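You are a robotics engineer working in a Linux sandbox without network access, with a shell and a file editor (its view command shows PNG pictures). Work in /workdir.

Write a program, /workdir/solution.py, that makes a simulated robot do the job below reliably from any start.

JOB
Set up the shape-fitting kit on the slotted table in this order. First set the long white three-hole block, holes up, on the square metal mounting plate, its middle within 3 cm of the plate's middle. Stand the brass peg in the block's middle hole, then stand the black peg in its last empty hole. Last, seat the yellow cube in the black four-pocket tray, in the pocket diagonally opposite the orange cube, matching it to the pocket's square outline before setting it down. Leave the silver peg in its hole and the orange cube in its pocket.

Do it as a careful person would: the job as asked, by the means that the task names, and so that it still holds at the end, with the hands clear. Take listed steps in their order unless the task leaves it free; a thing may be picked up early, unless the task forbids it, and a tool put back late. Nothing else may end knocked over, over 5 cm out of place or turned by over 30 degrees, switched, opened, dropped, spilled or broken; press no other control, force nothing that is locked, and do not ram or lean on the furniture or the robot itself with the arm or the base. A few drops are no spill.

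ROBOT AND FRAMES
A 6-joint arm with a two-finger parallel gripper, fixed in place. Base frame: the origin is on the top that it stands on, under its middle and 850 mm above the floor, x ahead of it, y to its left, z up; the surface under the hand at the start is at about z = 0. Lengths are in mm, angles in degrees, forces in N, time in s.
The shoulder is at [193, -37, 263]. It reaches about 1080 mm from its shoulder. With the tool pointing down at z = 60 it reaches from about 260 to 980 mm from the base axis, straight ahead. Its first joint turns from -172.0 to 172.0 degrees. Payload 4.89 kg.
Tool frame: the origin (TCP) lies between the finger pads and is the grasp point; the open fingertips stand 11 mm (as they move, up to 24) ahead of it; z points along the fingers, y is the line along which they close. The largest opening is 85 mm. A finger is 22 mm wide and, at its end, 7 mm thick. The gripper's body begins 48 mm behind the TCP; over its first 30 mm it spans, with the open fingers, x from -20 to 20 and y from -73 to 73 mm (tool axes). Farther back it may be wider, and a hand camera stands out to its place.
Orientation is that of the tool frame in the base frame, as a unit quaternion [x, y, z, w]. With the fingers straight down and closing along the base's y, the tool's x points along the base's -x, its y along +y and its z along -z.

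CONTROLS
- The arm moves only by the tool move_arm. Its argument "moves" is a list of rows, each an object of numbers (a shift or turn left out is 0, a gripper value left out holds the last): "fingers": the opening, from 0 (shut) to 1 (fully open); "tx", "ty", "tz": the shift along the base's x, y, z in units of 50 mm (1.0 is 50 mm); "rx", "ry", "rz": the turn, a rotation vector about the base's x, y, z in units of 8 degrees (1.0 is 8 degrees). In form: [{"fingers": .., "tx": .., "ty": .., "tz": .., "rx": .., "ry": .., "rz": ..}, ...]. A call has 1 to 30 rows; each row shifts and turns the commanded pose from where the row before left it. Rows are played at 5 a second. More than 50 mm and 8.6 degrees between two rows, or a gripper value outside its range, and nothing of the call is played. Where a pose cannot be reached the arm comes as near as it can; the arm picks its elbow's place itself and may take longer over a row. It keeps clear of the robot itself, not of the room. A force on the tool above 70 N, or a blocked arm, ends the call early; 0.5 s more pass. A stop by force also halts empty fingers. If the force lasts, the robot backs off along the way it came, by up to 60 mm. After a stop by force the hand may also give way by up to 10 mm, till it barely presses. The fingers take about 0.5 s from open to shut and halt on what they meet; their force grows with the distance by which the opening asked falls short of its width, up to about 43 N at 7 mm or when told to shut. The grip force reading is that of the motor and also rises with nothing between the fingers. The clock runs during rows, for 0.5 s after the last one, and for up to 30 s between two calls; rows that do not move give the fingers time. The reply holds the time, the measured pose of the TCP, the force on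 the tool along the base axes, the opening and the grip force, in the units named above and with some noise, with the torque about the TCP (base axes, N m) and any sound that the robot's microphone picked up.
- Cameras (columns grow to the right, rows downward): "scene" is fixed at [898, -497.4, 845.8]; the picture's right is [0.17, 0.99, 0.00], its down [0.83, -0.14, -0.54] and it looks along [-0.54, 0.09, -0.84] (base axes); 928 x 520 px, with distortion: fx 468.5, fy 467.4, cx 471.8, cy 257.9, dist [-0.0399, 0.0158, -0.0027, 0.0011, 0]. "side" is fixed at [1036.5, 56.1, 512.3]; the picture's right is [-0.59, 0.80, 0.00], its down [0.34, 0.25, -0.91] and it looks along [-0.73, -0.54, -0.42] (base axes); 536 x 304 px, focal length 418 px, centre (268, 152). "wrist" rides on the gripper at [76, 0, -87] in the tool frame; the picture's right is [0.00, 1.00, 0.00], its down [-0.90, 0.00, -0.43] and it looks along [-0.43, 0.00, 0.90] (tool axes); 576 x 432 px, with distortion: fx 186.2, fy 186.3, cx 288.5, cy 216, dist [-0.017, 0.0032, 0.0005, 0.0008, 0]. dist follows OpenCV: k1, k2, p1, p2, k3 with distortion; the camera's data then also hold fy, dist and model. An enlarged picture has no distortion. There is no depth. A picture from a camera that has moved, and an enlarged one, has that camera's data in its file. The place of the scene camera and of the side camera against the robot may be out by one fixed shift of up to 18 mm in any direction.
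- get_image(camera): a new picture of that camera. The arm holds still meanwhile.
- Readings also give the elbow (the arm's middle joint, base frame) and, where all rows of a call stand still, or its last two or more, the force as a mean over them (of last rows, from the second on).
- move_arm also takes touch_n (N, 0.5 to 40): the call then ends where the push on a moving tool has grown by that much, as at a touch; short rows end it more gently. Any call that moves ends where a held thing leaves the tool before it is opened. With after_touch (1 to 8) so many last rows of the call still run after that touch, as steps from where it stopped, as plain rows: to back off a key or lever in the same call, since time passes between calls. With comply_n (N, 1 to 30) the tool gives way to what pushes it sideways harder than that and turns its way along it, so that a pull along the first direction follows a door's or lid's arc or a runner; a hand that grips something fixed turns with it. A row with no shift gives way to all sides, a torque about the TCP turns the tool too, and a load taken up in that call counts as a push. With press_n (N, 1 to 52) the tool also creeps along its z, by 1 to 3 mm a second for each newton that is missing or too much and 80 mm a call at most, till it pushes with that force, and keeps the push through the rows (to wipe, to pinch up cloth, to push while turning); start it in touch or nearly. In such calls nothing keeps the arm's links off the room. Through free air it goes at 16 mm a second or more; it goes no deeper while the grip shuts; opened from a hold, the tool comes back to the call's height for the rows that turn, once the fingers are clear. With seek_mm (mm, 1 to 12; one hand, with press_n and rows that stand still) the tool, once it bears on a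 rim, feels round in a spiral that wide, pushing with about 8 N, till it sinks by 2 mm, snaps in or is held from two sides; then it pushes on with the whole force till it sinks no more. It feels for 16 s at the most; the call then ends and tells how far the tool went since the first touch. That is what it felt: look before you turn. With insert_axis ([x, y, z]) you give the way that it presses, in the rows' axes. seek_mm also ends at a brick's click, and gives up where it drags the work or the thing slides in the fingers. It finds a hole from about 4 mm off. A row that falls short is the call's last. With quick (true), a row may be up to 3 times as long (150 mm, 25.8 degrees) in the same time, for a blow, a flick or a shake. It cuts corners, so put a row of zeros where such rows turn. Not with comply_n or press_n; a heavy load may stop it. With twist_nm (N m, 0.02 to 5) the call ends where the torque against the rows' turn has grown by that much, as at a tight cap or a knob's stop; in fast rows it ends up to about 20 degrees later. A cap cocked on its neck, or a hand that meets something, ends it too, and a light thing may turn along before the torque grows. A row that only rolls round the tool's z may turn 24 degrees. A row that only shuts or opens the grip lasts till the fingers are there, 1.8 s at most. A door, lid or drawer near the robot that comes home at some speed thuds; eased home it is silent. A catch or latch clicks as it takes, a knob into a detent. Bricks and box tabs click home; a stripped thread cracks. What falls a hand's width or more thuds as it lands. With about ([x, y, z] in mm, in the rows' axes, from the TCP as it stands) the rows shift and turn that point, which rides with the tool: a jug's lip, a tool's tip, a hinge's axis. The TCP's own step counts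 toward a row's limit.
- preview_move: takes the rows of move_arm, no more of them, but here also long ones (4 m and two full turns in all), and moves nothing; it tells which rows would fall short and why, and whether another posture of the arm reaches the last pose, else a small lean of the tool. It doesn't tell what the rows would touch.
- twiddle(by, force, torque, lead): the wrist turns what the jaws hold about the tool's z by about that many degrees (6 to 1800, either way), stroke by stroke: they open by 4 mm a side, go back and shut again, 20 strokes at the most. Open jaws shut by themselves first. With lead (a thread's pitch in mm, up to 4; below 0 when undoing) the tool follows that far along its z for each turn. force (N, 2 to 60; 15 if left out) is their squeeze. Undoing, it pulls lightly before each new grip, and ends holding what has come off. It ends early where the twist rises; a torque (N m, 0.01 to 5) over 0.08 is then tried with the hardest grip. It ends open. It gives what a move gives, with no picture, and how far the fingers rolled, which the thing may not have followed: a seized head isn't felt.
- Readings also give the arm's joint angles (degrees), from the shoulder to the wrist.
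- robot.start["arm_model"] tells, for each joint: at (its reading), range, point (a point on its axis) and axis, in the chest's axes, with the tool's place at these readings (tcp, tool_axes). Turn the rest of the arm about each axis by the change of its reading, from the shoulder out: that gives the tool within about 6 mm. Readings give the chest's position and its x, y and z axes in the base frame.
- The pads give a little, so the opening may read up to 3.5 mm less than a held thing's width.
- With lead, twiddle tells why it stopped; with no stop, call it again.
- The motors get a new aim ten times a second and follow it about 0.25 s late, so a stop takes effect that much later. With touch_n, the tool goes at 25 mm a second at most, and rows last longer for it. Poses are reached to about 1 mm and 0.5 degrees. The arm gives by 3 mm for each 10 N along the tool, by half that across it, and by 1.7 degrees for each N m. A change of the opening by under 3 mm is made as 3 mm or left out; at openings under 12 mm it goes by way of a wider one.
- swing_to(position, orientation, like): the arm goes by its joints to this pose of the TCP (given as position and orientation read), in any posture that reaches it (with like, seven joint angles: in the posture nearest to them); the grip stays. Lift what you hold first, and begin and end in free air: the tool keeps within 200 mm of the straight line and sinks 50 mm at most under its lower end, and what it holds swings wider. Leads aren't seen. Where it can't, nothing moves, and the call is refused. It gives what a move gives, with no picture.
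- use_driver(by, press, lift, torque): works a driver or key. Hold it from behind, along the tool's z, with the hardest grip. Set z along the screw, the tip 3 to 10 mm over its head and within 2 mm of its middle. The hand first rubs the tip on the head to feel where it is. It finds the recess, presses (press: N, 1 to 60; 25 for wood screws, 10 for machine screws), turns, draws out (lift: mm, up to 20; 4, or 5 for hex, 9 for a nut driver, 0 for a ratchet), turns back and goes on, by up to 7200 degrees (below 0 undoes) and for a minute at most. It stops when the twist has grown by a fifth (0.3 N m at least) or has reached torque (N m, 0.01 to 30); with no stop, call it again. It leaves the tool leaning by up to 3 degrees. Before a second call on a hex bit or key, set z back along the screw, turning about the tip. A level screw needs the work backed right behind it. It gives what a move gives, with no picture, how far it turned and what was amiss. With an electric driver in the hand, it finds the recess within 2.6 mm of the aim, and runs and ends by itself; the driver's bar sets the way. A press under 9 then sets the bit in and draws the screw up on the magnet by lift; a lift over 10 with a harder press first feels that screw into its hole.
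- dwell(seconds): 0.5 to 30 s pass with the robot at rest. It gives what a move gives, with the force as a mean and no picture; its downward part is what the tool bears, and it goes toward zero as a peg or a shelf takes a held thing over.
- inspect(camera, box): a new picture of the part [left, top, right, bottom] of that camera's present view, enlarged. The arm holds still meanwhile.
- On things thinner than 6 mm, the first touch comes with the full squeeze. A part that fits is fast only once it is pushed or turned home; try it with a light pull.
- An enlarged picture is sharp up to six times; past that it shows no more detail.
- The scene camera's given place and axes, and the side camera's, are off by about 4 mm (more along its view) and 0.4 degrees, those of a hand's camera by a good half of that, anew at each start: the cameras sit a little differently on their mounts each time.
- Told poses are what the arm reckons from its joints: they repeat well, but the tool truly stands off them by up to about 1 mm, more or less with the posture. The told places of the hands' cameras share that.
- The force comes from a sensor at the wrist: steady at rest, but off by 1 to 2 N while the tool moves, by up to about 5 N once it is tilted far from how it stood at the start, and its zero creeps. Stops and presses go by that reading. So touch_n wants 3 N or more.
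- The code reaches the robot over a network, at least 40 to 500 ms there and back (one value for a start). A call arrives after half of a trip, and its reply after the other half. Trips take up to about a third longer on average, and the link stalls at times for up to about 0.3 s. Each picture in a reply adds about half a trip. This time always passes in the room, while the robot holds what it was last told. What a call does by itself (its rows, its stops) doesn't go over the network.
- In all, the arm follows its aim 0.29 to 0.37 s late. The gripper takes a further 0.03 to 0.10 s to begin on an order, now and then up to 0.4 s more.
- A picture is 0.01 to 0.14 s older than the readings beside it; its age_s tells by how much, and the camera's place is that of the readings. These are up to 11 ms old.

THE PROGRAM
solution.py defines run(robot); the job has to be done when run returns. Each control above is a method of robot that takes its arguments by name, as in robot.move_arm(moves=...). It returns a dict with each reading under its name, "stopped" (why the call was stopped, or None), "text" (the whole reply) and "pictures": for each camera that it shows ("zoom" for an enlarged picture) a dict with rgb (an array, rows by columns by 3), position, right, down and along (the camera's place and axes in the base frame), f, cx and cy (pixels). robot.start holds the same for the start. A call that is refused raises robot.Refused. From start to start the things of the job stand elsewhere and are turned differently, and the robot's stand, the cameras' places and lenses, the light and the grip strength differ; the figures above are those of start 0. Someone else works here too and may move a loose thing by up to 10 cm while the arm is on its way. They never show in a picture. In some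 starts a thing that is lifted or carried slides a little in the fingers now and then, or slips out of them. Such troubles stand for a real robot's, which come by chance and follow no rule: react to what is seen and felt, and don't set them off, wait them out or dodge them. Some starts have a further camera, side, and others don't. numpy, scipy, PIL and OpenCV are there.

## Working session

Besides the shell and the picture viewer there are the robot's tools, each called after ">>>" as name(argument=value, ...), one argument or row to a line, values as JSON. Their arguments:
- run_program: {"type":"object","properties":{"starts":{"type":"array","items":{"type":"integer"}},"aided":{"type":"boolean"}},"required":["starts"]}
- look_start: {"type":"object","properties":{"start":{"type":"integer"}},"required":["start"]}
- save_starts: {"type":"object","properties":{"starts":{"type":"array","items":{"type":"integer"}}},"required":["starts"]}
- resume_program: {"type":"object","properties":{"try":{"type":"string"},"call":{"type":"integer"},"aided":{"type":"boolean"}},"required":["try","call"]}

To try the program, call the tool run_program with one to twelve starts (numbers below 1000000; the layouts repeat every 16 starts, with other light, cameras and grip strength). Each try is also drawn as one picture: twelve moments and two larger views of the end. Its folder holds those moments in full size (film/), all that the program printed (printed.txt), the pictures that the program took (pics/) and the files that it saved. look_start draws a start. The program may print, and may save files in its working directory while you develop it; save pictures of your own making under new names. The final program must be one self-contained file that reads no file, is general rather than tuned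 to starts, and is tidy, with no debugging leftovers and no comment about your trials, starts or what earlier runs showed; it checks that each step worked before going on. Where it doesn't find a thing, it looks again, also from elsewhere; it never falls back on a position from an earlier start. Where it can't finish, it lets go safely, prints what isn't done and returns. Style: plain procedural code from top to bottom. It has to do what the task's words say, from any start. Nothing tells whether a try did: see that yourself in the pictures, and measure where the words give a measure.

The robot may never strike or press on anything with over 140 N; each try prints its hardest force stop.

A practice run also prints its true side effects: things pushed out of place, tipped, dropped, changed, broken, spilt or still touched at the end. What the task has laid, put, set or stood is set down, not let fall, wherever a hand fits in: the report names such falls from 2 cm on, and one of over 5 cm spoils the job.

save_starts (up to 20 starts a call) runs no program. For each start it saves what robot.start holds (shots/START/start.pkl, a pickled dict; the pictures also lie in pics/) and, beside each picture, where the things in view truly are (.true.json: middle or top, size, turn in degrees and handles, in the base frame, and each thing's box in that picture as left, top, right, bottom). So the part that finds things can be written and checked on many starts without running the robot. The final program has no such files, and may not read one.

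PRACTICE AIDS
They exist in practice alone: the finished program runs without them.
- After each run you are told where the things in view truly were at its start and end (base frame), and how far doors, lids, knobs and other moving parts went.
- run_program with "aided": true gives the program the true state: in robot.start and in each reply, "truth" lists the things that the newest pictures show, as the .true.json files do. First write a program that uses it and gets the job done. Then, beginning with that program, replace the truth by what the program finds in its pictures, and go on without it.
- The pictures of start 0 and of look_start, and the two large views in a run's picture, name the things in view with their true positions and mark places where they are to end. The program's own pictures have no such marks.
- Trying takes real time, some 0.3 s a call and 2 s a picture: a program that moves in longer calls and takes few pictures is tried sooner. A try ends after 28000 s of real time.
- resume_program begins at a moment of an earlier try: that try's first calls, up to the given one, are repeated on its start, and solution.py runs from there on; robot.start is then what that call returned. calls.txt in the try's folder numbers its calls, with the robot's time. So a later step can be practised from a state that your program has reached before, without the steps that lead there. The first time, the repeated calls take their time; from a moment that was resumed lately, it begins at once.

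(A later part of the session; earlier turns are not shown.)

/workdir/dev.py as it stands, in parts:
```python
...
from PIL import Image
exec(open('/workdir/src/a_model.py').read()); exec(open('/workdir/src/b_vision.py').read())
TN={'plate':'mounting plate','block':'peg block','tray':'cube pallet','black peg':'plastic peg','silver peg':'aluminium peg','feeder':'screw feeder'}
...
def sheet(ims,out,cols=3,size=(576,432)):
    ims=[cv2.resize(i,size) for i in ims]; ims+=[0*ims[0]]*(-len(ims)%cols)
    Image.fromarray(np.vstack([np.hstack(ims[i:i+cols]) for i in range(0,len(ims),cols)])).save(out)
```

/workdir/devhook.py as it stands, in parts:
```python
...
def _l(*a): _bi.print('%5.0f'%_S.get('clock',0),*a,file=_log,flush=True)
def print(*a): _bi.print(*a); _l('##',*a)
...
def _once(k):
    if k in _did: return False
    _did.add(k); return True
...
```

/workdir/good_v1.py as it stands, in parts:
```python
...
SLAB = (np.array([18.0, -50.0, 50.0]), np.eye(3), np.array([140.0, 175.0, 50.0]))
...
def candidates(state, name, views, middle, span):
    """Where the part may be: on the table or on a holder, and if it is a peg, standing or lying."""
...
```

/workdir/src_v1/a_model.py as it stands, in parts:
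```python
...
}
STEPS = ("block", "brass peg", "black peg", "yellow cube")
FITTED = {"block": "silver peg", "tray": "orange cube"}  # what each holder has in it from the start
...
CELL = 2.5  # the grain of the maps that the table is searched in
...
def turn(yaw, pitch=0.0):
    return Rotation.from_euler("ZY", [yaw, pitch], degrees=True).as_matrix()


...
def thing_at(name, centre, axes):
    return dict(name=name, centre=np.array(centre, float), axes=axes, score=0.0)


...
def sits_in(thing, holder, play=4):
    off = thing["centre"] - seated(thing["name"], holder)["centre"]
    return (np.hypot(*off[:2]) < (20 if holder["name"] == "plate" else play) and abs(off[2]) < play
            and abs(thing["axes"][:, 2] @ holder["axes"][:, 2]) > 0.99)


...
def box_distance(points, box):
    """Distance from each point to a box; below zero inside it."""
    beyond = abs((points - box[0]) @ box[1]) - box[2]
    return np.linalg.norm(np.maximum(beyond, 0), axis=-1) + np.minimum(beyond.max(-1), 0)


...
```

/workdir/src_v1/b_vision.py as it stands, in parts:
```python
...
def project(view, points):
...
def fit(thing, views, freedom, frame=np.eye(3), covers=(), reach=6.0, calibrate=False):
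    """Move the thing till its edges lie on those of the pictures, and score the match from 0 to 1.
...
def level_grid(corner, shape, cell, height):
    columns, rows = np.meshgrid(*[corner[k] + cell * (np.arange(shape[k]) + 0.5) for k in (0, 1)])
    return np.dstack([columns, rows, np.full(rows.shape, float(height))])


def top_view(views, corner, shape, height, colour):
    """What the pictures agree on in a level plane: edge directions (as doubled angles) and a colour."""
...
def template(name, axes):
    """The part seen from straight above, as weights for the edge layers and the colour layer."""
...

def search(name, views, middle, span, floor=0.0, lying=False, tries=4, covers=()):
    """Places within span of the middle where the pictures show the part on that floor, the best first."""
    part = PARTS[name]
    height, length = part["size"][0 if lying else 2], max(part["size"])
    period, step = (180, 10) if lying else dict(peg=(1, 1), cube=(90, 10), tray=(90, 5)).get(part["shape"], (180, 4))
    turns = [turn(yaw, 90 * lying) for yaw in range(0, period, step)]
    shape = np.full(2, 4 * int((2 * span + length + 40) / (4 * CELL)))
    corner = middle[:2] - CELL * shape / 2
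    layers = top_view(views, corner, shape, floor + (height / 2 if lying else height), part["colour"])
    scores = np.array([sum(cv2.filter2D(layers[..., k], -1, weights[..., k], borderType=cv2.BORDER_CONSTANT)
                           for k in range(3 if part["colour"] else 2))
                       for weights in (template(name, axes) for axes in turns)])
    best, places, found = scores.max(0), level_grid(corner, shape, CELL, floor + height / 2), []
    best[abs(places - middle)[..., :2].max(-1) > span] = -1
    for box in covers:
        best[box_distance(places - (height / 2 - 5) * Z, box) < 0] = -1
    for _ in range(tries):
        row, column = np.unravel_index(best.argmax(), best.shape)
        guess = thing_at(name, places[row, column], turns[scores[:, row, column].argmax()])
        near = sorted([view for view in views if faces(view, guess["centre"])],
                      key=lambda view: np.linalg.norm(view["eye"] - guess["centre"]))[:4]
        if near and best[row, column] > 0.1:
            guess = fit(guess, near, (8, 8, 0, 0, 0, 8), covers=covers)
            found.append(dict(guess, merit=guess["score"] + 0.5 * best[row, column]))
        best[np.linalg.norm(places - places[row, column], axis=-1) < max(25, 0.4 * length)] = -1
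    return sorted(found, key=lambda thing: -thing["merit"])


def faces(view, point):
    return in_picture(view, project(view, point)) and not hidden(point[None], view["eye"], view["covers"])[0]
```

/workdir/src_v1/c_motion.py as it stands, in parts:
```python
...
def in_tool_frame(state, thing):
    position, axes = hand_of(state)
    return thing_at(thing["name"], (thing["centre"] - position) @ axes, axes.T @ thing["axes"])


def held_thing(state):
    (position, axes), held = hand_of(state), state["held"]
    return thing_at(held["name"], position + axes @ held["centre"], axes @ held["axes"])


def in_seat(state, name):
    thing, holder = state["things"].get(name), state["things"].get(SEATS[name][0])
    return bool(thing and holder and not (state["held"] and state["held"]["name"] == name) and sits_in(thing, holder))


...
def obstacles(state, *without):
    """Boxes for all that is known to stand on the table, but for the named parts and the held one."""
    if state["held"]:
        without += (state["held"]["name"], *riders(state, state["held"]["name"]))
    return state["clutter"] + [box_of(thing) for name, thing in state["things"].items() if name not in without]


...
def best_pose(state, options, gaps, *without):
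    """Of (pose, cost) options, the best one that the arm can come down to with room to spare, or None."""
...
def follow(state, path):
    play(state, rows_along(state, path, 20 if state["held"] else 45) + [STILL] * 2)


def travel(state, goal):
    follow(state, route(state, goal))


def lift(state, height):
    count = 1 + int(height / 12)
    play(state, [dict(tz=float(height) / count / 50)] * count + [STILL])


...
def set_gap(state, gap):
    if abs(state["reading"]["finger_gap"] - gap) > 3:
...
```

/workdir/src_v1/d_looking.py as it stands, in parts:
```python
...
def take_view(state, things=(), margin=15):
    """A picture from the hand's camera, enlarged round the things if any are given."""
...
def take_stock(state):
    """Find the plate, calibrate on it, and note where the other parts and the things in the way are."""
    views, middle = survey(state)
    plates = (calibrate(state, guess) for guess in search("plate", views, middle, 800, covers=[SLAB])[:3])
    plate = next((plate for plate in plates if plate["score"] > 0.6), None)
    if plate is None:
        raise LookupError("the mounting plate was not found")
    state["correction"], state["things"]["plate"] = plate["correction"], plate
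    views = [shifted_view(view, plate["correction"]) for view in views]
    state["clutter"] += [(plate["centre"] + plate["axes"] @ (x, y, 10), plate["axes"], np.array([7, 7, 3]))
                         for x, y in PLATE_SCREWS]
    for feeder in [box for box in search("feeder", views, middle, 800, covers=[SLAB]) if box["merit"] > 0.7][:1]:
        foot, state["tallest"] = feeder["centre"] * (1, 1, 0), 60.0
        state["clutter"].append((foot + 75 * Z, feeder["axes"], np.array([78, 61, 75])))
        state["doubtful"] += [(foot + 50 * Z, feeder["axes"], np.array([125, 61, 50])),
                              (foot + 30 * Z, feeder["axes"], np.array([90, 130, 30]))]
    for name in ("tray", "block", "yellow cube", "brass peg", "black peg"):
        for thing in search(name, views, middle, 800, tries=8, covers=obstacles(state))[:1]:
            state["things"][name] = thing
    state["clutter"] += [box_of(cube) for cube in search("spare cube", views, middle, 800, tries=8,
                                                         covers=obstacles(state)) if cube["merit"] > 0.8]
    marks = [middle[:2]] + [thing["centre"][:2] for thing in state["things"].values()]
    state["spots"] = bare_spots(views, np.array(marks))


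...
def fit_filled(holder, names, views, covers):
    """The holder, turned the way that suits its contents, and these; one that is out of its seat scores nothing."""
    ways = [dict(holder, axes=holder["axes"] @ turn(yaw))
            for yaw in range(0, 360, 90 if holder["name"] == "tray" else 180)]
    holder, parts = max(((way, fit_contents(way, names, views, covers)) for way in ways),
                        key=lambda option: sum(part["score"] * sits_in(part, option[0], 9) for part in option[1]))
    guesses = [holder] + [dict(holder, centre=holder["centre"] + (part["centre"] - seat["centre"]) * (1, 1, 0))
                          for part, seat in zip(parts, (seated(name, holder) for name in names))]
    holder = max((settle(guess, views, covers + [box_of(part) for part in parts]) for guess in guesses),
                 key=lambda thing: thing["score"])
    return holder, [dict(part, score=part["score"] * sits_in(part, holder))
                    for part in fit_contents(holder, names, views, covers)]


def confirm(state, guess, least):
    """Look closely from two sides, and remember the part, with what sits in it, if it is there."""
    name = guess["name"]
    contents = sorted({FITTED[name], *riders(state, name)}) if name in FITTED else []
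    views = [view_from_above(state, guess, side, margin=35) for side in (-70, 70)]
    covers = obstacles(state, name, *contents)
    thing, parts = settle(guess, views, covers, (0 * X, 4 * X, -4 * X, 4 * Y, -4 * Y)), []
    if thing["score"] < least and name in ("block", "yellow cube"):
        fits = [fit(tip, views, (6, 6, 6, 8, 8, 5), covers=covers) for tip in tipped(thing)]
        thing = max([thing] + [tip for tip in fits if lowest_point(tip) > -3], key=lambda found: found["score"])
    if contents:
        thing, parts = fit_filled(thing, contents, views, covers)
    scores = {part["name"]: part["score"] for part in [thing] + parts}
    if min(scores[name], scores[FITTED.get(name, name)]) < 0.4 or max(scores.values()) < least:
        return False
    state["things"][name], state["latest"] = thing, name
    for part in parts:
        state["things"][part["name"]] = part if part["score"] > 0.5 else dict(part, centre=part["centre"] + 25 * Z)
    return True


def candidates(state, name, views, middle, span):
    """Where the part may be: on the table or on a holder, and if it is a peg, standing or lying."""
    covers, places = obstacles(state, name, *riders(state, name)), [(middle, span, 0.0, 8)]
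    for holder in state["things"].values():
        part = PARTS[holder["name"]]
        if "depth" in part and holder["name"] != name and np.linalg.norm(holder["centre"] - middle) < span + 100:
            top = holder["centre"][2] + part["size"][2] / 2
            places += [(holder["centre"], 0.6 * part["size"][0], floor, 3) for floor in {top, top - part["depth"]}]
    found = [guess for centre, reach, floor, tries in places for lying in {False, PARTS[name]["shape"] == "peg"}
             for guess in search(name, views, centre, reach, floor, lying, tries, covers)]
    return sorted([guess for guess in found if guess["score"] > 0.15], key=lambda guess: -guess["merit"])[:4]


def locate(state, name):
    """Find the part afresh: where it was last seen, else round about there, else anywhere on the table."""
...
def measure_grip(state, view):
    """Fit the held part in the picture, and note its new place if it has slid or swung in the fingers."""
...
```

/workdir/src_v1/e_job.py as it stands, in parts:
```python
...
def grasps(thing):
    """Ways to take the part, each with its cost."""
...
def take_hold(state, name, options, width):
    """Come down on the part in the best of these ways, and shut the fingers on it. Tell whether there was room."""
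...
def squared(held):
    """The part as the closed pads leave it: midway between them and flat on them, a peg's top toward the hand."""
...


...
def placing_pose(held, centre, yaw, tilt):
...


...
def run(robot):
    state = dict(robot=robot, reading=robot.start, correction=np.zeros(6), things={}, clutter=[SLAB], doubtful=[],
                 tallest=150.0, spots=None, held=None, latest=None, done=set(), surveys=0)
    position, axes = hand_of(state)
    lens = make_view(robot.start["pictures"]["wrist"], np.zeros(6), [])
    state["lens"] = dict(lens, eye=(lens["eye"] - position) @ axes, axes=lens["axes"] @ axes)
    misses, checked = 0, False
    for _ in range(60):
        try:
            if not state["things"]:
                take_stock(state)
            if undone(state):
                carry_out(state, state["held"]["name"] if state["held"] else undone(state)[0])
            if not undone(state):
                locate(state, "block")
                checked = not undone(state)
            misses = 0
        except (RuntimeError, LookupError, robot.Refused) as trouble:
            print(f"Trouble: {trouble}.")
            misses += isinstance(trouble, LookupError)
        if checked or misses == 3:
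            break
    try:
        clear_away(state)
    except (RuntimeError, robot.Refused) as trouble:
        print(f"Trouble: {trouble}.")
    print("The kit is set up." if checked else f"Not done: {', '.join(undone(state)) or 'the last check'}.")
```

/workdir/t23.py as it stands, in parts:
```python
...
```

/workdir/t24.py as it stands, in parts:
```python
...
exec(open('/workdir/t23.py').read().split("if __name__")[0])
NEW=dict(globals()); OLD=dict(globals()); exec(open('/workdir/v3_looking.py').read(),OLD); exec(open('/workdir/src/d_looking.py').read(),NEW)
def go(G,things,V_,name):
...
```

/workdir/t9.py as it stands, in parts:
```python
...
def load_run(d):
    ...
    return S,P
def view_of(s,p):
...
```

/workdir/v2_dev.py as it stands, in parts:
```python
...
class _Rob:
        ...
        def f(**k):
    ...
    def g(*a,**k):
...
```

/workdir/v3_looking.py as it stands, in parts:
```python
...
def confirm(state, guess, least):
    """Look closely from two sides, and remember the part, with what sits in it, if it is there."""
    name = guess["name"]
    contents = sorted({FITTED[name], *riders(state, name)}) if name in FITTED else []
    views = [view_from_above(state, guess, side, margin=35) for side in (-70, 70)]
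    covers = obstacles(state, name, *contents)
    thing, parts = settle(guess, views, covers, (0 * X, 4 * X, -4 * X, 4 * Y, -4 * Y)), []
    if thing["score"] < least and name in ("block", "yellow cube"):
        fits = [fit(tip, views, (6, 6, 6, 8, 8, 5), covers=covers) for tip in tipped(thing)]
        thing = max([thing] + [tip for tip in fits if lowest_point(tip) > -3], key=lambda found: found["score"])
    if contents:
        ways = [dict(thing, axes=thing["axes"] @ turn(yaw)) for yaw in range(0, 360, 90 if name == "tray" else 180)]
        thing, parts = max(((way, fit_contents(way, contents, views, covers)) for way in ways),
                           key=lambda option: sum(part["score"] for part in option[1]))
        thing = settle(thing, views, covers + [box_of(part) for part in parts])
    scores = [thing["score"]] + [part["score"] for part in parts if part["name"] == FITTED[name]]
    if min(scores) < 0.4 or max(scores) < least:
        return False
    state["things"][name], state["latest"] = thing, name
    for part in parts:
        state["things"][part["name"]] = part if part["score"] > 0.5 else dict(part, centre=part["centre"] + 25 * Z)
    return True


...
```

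View /workdir/pics/f.png

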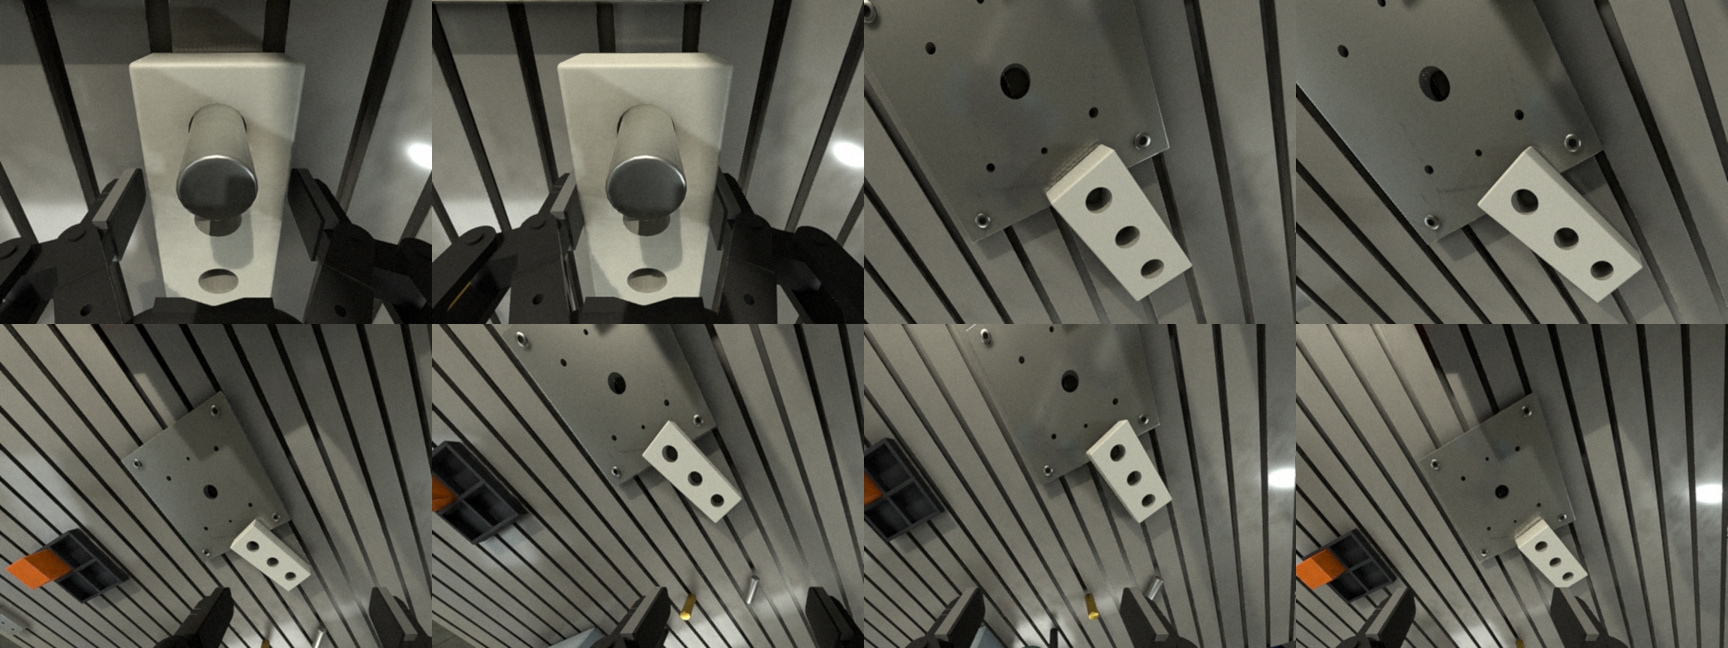

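```bash
cd /workdir
cat > t26.py <<'E'
import sys
exec(open('/workdir/t23.py').read().split("if __name__")[0])
for d in sys.argv[1:]:
    S,P=load_run(d); W=[k for k,p in enumerate(P) if 'wrist' in p]
    groups=np.split(W,np.where(np.diff(W)>1)[0]+1)[1:]
    tr=S[-1]['truth']; g=tr['aluminium peg']; print(d,g['c'],g.get('tilt'),tr['peg block']['c'])
    for G in groups[:2]:
        V_=[view_of(S[k],P[k]) for k in G]; T=dict(S[G[0]]['things']); T.pop('silver peg'); T['block']=dict(T['block'],centre=tr['peg block']['c'])
        st=dict(things=T,held=None,clutter=[SLAB]); t0=time.time()
        C=candidates(st,'silver peg',V_,np.mean([v['eye'] for v in V_],0)*(1,1,0),800)
        print(len(G),round(time.time()-t0),[(int(np.linalg.norm(c['centre']-g['c'])),round(c['score'],2),round(float(c['merit']),2),int(abs(c['axes'][2,2]))) for c in C])
E
export OMP_NUM_THREADS=1; python t26.py runs/012_start4004 runs/012_start4006 runs/012_start4007 > o1.txt 2>&1 & python t26.py runs/013_start4004 runs/013_start4006 > o2.txt 2>&1; wait; cat o1.txt o2.txt
```

```text
runs/012_start4004 [295.  31.  10.] 90 [347. -54.  30.]
28 15 [(107, np.float64(0.39), 0.77, 0), (1003, np.float64(0.33), 0.73, 0), (129, np.float64(0.31), 0.69, 0), (273, np.float64(0.3), 0.68, 0)]
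20 12 [(105, np.float64(0.59), 0.97, 0), (125, np.float64(0.51), 0.89, 0), (723, np.float64(0.48), 0.86, 0), (251, np.float64(0.46), 0.84, 0)]
runs/012_start4006 [ 128. -417.   10.] 90 [ 119. -245.   26.]
28 12 [(472, np.float64(0.43), 0.81, 0), (473, np.float64(0.43), 0.81, 0), (479, np.float64(0.4), 0.78, 0), (586, np.float64(0.35), 0.75, 0)]
20 12 [(963, np.float64(0.49), 0.88, 0), (474, np.float64(0.47), 0.85, 0), (583, np.float64(0.44), 0.83, 0), (472, np.float64(0.44), 0.83, 0)]
runs/012_start4007 [ 476. -680.   10.] 90 [ 401. -552.   15.]
28 13 [(693, np.float64(0.45), 0.81, 0), (552, np.float64(0.42), 0.79, 0), (570, np.float64(0.42), 0.79, 0), (152, np.float64(0.4), 0.69, 0)]
20 14 [(627, np.float64(0.37), 0.74, 0), (512, np.float64(0.36), 0.73, 0), (666, np.float64(0.35), 0.72, 0), (634, np.float64(0.34), 0.71, 0)]
runs/013_start4004 [309.   1.  10.] 90 [351. -69.  30.]
28 15 [(137, np.float64(0.42), 0.81, 0), (982, np.float64(0.32), 0.72, 0), (148, np.float64(0.32), 0.7, 0), (328, np.float64(0.3), 0.67, 0)]
20 12 [(135, np.float64(0.6), 0.98, 0), (714, np.float64(0.55), 0.93, 0), (145, np.float64(0.54), 0.92, 0), (254, np.float64(0.46), 0.84, 0)]
runs/013_start4006 [-106. -375.    8.] 90 [  42. -366.   15.]
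28 13 [(566, np.float64(0.41), 0.79, 0), (556, np.float64(0.41), 0.79, 0), (662, np.float64(0.37), 0.77, 0), (584, np.float64(0.39), 0.77, 0)]
20 12 [(584, np.float64(0.48), 0.87, 0), (595, np.float64(0.48), 0.86, 0), (1143, np.float64(0.46), 0.86, 0), (568, np.float64(0.45), 0.84, 0)]
```

```bash
cd /workdir && cat > t27.py <<'E'
import sys
exec(open('/workdir/t23.py').read().split("if __name__")[0])
ims=[]
for d in 'runs/012_start4004 runs/012_start4006 runs/012_start4007 runs/013_start4006'.split():
    S,P=load_run(d); W=[k for k,p in enumerate(P) if 'wrist' in p]
    groups=np.split(W,np.where(np.diff(W)>1)[0]+1); g=S[-1]['truth']['aluminium peg']['c']
    G=groups[2]; V_=[view_of(S[k],P[k]) for k in G]; V0=[view_of(S[k],P[k]) for k in groups[0]]
    o=sorted([i for i,v in enumerate(V_) if faces(v,g)],key=lambda i:np.linalg.norm(V_[i]['eye']-g))[:3]
    for i in o:
        q=project(V_[i],g); cut=lambda im:cv2.getRectSubPix(im,(100,75),tuple(q)).clip(0,255).astype(np.uint8)
        ims+=[cut(V_[i]['image']),cut(4*abs(V_[i]['image']-V0[i]['image']))]
sheet(ims,'pics/f.png',6,(260,195))
E
OMP_NUM_THREADS=1 python t27.py
```

```text
(no output)
```

View /workdir/pics/f.png

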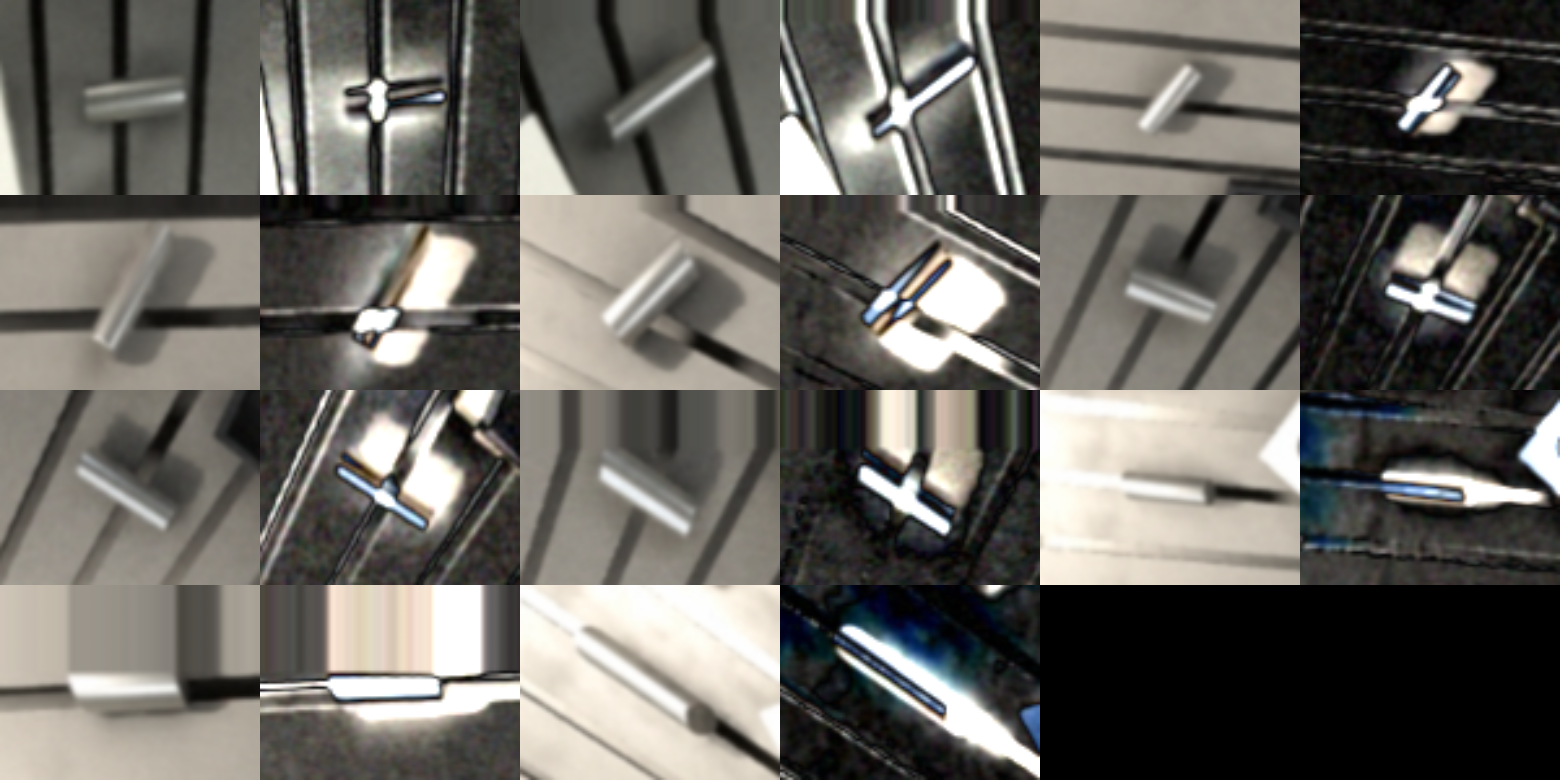

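```bash
cd /workdir && cat > t28.py <<'E'
import sys
exec(open('/workdir/t23.py').read().split("if __name__")[0])
def changed(view,old):
    new,old=[np.log(v['image'].mean(2)+20) for v in(view,old)]
    new=new-np.median(new-old); k=np.ones((3,3),np.uint8)
    d=np.maximum(new-cv2.dilate(old,k),cv2.erode(old,k)-new)
    return np.interp(d,(0.03,0.12),(0,1)).astype(np.float32)
ims=[]
for d in sys.argv[2:]:
    S,P=load_run(d); W=[k for k,p in enumerate(P) if 'wrist' in p]
    groups=np.split(W,np.where(np.diff(W)>1)[0]+1); tr=S[-1]['truth']; g=tr['aluminium peg']['c']
    G=groups[2]; V_=[view_of(S[k],P[k]) for k in G]; V0=[view_of(S[k],P[k]) for k in groups[0]]
    for v,o in zip(V_,V0): v['colours']['changed']=changed(v,o); o['colours']['changed']=0*v['colours']['changed']
    T=dict(S[G[0]]['things']); T.pop('silver peg'); b=tr['peg block']; T['block']=thing_at('block',b['c'],turn(b.get('yaw',b.get('turn',0))))
    cov=obstacles(dict(things=T,held=None,clutter=[SLAB])); mid=np.mean([v['eye'] for v in V_],0)*(1,1,0)
    shape=np.full(2,680); corner=mid[:2]-850; L=top_view(V_,corner,shape,10,'changed'); L0=top_view(V0,corner,shape,10,'changed'); pl=level_grid(corner,shape,CELL,10)
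    ims.append((255*L[...,2].clip(0,1)).astype(np.uint8)[...,None].repeat(3,2).copy()); cv2.circle(ims[-1],tuple(((g[:2]-corner)/CELL).astype(int).tolist()),22,(255,0,0),1)
    for nm,M in(('edges',(L-L0)*(1,1,0)),('tint',L*(0,0,1)),('both',L-L0),('plain+tint',L)):
        M=M.astype(np.float32)
        sc=np.array([sum(cv2.filter2D(M[...,k],-1,w[...,k]) for k in range(3)) for w in(template('silver peg',turn(y,90)) for y in range(0,180,10))]); best=sc.max(0)
        for box in cov: best[box_distance(pl-5*Z,box)<0]=-1
        out=[]
        for _ in range(5):
            r,c=np.unravel_index(best.argmax(),best.shape); f=fit(thing_at('silver peg',pl[r,c],turn(10*sc[:,r,c].argmax(),90)),sorted([v for v in V_ if faces(v,pl[r,c])],key=lambda v:np.linalg.norm(v['eye']-pl[r,c]))[:4] or V_[:1],(8,8,0,0,0,8))
            out.append('%d>%d/%.2f/%.2f'%(np.linalg.norm(pl[r,c]-g),np.linalg.norm(f['centre']-g),best[r,c],f['score'])); best[np.linalg.norm(pl-pl[r,c],axis=-1)<25]=-1
        print(d[5:],nm,*out)
sheet(ims,sys.argv[1],3,(560,560))
E
export OMP_NUM_THREADS=1; python t28.py pics/f.png runs/012_start4004 runs/012_start4006 runs/012_start4007 > o1.txt 2>&1 & python t28.py pics/g.png runs/013_start4004 runs/013_start4006 > o2.txt 2>&1; wait; cat o1.txt o2.txt
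```

```text
012_start4004 edges 2>3/0.84/0.35 22>20/0.58/0.31 265>268/0.48/0.22 486>489/0.45/0.42 461>464/0.42/0.42
012_start4004 tint 150>146/0.31/0.10 139>140/0.29/0.27 15>14/0.26/0.13 47>57/0.25/0.24 217>219/0.25/0.10
012_start4004 both 2>3/0.82/0.35 22>20/0.60/0.31 265>268/0.59/0.22 30>32/0.53/0.30 96>97/0.50/0.15
012_start4004 plain+tint 152>151/0.87/0.29 727>723/0.78/0.48 140>139/0.77/0.26 126>125/0.76/0.51 607>608/0.76/0.25
012_start4006 edges 0>1/0.72/0.44 24>26/0.50/0.28 203>205/0.47/0.27 584>578/0.47/0.38 965>963/0.46/0.49
012_start4006 tint 29>25/0.32/0.21 559>560/0.26/0.14 563>558/0.26/0.09 178>174/0.25/0.21 24>26/0.25/0.29
012_start4006 both 0>1/0.82/0.44 24>26/0.76/0.28 203>205/0.62/0.27 174>174/0.56/0.21 424>421/0.49/0.14
012_start4006 plain+tint 582>583/0.78/0.44 580>578/0.77/0.38 603>606/0.77/0.38 470>471/0.77/0.41 470>472/0.76/0.44
012_start4007 edges 2>0/0.83/0.40 657>651/0.69/0.33 761>762/0.67/0.28 668>664/0.66/0.38 649>643/0.65/0.32
012_start4007 tint 23>20/0.31/0.24 386>386/0.29/0.15 23>21/0.26/0.16 395>396/0.24/0.15 192>185/0.24/0.26
012_start4007 both 2>0/0.94/0.40 657>651/0.68/0.33 761>762/0.65/0.28 668>664/0.65/0.38 649>643/0.63/0.32
012_start4007 plain+tint 2>0/0.74/0.40 657>656/0.74/0.33 643>642/0.74/0.32 624>624/0.74/0.39 634>634/0.73/0.34
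013_start4004 edges 4>2/0.76/0.41 20>24/0.54/0.23 97>98/0.50/0.25 234>237/0.50/0.22 68>67/0.47/0.15
013_start4004 tint 82>76/0.27/0.29 127>122/0.27/0.28 133>131/0.27/0.11 136>138/0.26/0.15 164>162/0.26/0.13
013_start4004 both 4>2/0.77/0.41 103>103/0.60/0.27 234>237/0.59/0.22 83>83/0.56/0.19 65>63/0.54/0.16
013_start4004 plain+tint 144>145/0.78/0.54 716>714/0.77/0.55 982>980/0.76/0.41 200>200/0.76/0.45 114>111/0.76/0.29
013_start4006 edges 5>7/0.63/0.42 528>523/0.52/0.39 521>517/0.51/0.36 519>514/0.50/0.37 161>159/0.47/0.18
013_start4006 tint 26>24/0.31/0.18 767>765/0.25/0.09 245>245/0.25/0.14 777>774/0.24/0.10 163>164/0.24/0.21
013_start4006 both 5>7/0.76/0.42 23>17/0.65/0.32 56>60/0.64/0.20 160>159/0.59/0.21 209>211/0.55/0.18
013_start4006 plain+tint 56>61/0.78/0.28 1142>1143/0.78/0.46 5>7/0.76/0.42 659>661/0.76/0.43 523>523/0.75/0.40
```

View /workdir/pics/f.png

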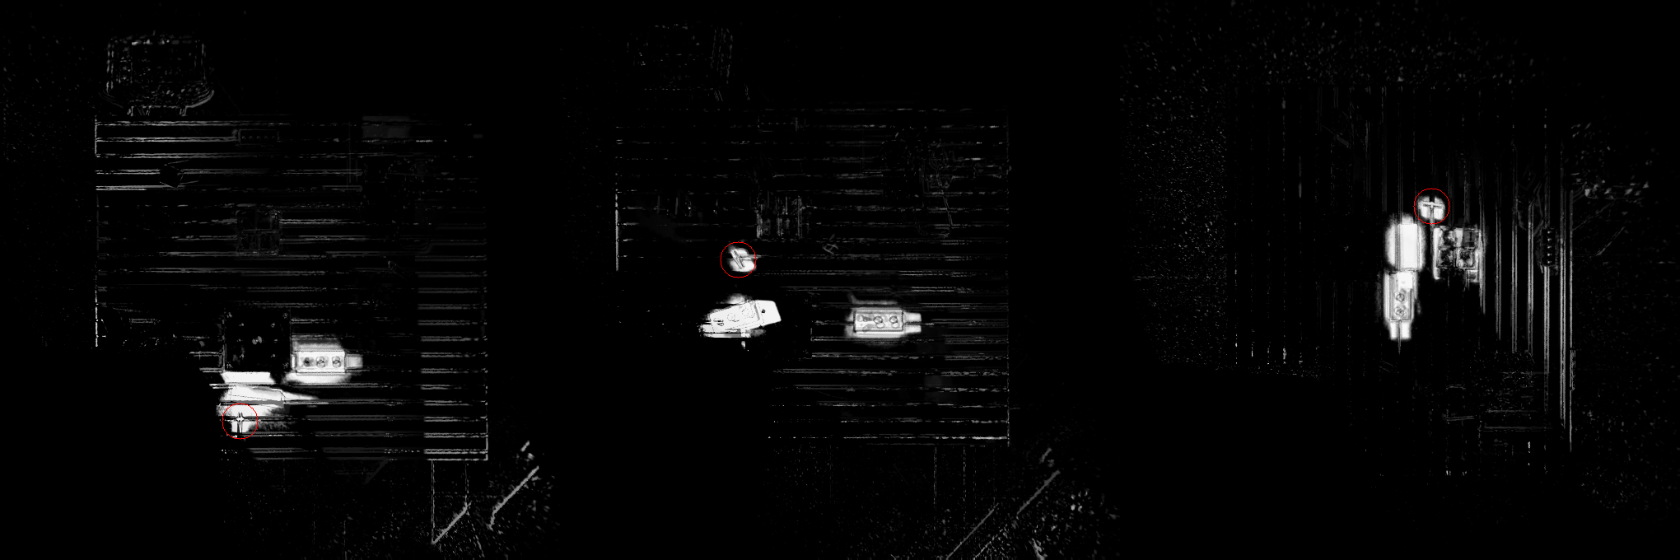

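```bash
cd /workdir && python - <<'E'
def edit(p,*pairs):
    s=open(p).read()
    for a,b in pairs:
        assert s.count(a)==1,(a,s.count(a)); s=s.replace(a,b)
    open(p,'w').write(s)
edit('src/a_model.py',('STEPS = ("block", "brass peg", "black peg", "yellow cube")',
 'STEPS = ("block", "silver peg", "brass peg", "black peg", "yellow cube")  # the silver peg only if it falls out'))
edit('src/b_vision.py',
('''def search(name, views, middle, span, floor=0.0, lying=False, tries=4, covers=()):
    """Places within span of the middle where the pictures show the part on that floor, the best first."""''',
'''def search(name, views, middle, span, floor=0.0, lying=False, tries=4, covers=(), earlier=()):
    """Places within span of the middle where the pictures show the part on that floor, the best first.

    Edges that the earlier pictures show too do not count.
    """'''),
('''    layers = top_view(views, corner, shape, floor + (height / 2 if lying else height), part["colour"])
''','''    plane = corner, shape, floor + (height / 2 if lying else height), part["colour"]
    layers = top_view(views, *plane) - top_view(earlier, *plane)
'''))
edit('src/d_looking.py',
('''    state["clutter"] += [(plate["centre"] + plate''','''    state["first_views"] = views
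    state["clutter"] += [(plate["centre"] + plate'''),
('''    found = [guess for centre, reach''','''    earlier = state["first_views"] if name == "silver peg" else ()  # grey on grey, it only shows as a change
    found = [guess for centre, reach'''),
('lying, tries, covers)]','lying, tries, covers, earlier)]'),
('''key=lambda option: sum(part["score"] * sits_in(part, option[0], 9) for part in option[1]))''',
 '''key=lambda option: sum(part["score"] for part in option[1]
                                               if part["score"] > 0.4 and sits_in(part, option[0], 9)))'''),
('''    if contents:
        thing, parts = fit_filled(thing, contents, views, covers)
    scores = {part["name"]: part["score"] for part in [thing] + parts}
    if min(scores[name], scores[FITTED.get(name, name)]) < 0.4 or max(scores.values()) < least:
        return False
    state["things"][name], state["latest"] = thing, name
    for part in parts:
        state["things"][part["name"]] = part if part["score"] > 0.5 else dict(part, centre=part["centre"] + 25 * Z)
    return True
''','''    if contents:
        if thing["axes"][:, 0] @ state["things"].get(name, thing)["axes"][:, 0] < 0:
            thing["axes"] = thing["axes"] @ turn(180)
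        thing, parts = fit_filled(thing, contents, views, covers)
    scores = {part["name"]: part["score"] for part in [thing] + parts}
    emptied = name == "block" and state["latest"] and scores[name] > 0.75 and scores["silver peg"] < 0.4
    if not emptied and (min(scores[name], scores[FITTED.get(name, name)]) < 0.4 or max(scores.values()) < least):
        return False
    for part in parts:
        if part["score"] > 0.5 or part["name"] == FITTED[name] and not emptied:
            state["things"][part["name"]] = part
        elif part["name"] != FITTED[name]:
            state["things"][part["name"]] = dict(part, centre=part["centre"] + 25 * Z)
        elif in_seat(state, part["name"]):
            del state["things"][part["name"]]
    state["things"][name], state["latest"] = thing, name
    return True
'''))
edit('src/e_job.py',('tallest=150.0, spots=None, held=None, latest=None, done=set(), surveys=0)',
 'tallest=150.0, spots=None, first_views=[], held=None, latest=None, done={"silver peg"}, surveys=0)'))
E
cat >> devhook.py <<'E'
_co=carry_out
def carry_out(s,n):
    if _sc==5 and n=='brass peg' and _once('sv'):
        take_hold(s,'silver peg',grasps(s['things']['silver peg']),20); s['held']=squared(in_tool_frame(s,s['things']['silver peg'])); lift(s,45); measure_grip(s,take_view(s,[held_thing(s)]))
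        sp=s['spots']; fr=np.min([box_distance(sp,b) for b in obstacles(s)],axis=0); c=sp[(fr>70)&(np.linalg.norm(sp-s['things']['block']['centre'],axis=1)<300)]; c=c[_rng.integers(len(c))]
        g=best_pose(s,[(placing_pose(s['held'],c+50*Z,y,-45),_rng.uniform(0,10)) for y in range(0,360,20)],(30,)); travel(s,g); follow(s,[g])
        s['held']=None; set_gap(s,40); lift(s,60); s['done'].add('silver peg'); _l('@@ silver dropped',c); locate(s,'block'); return
    _co(s,n)
E
./build.sh; awk 'length>120' src/*.py
```

```text
1288 solution.py
```

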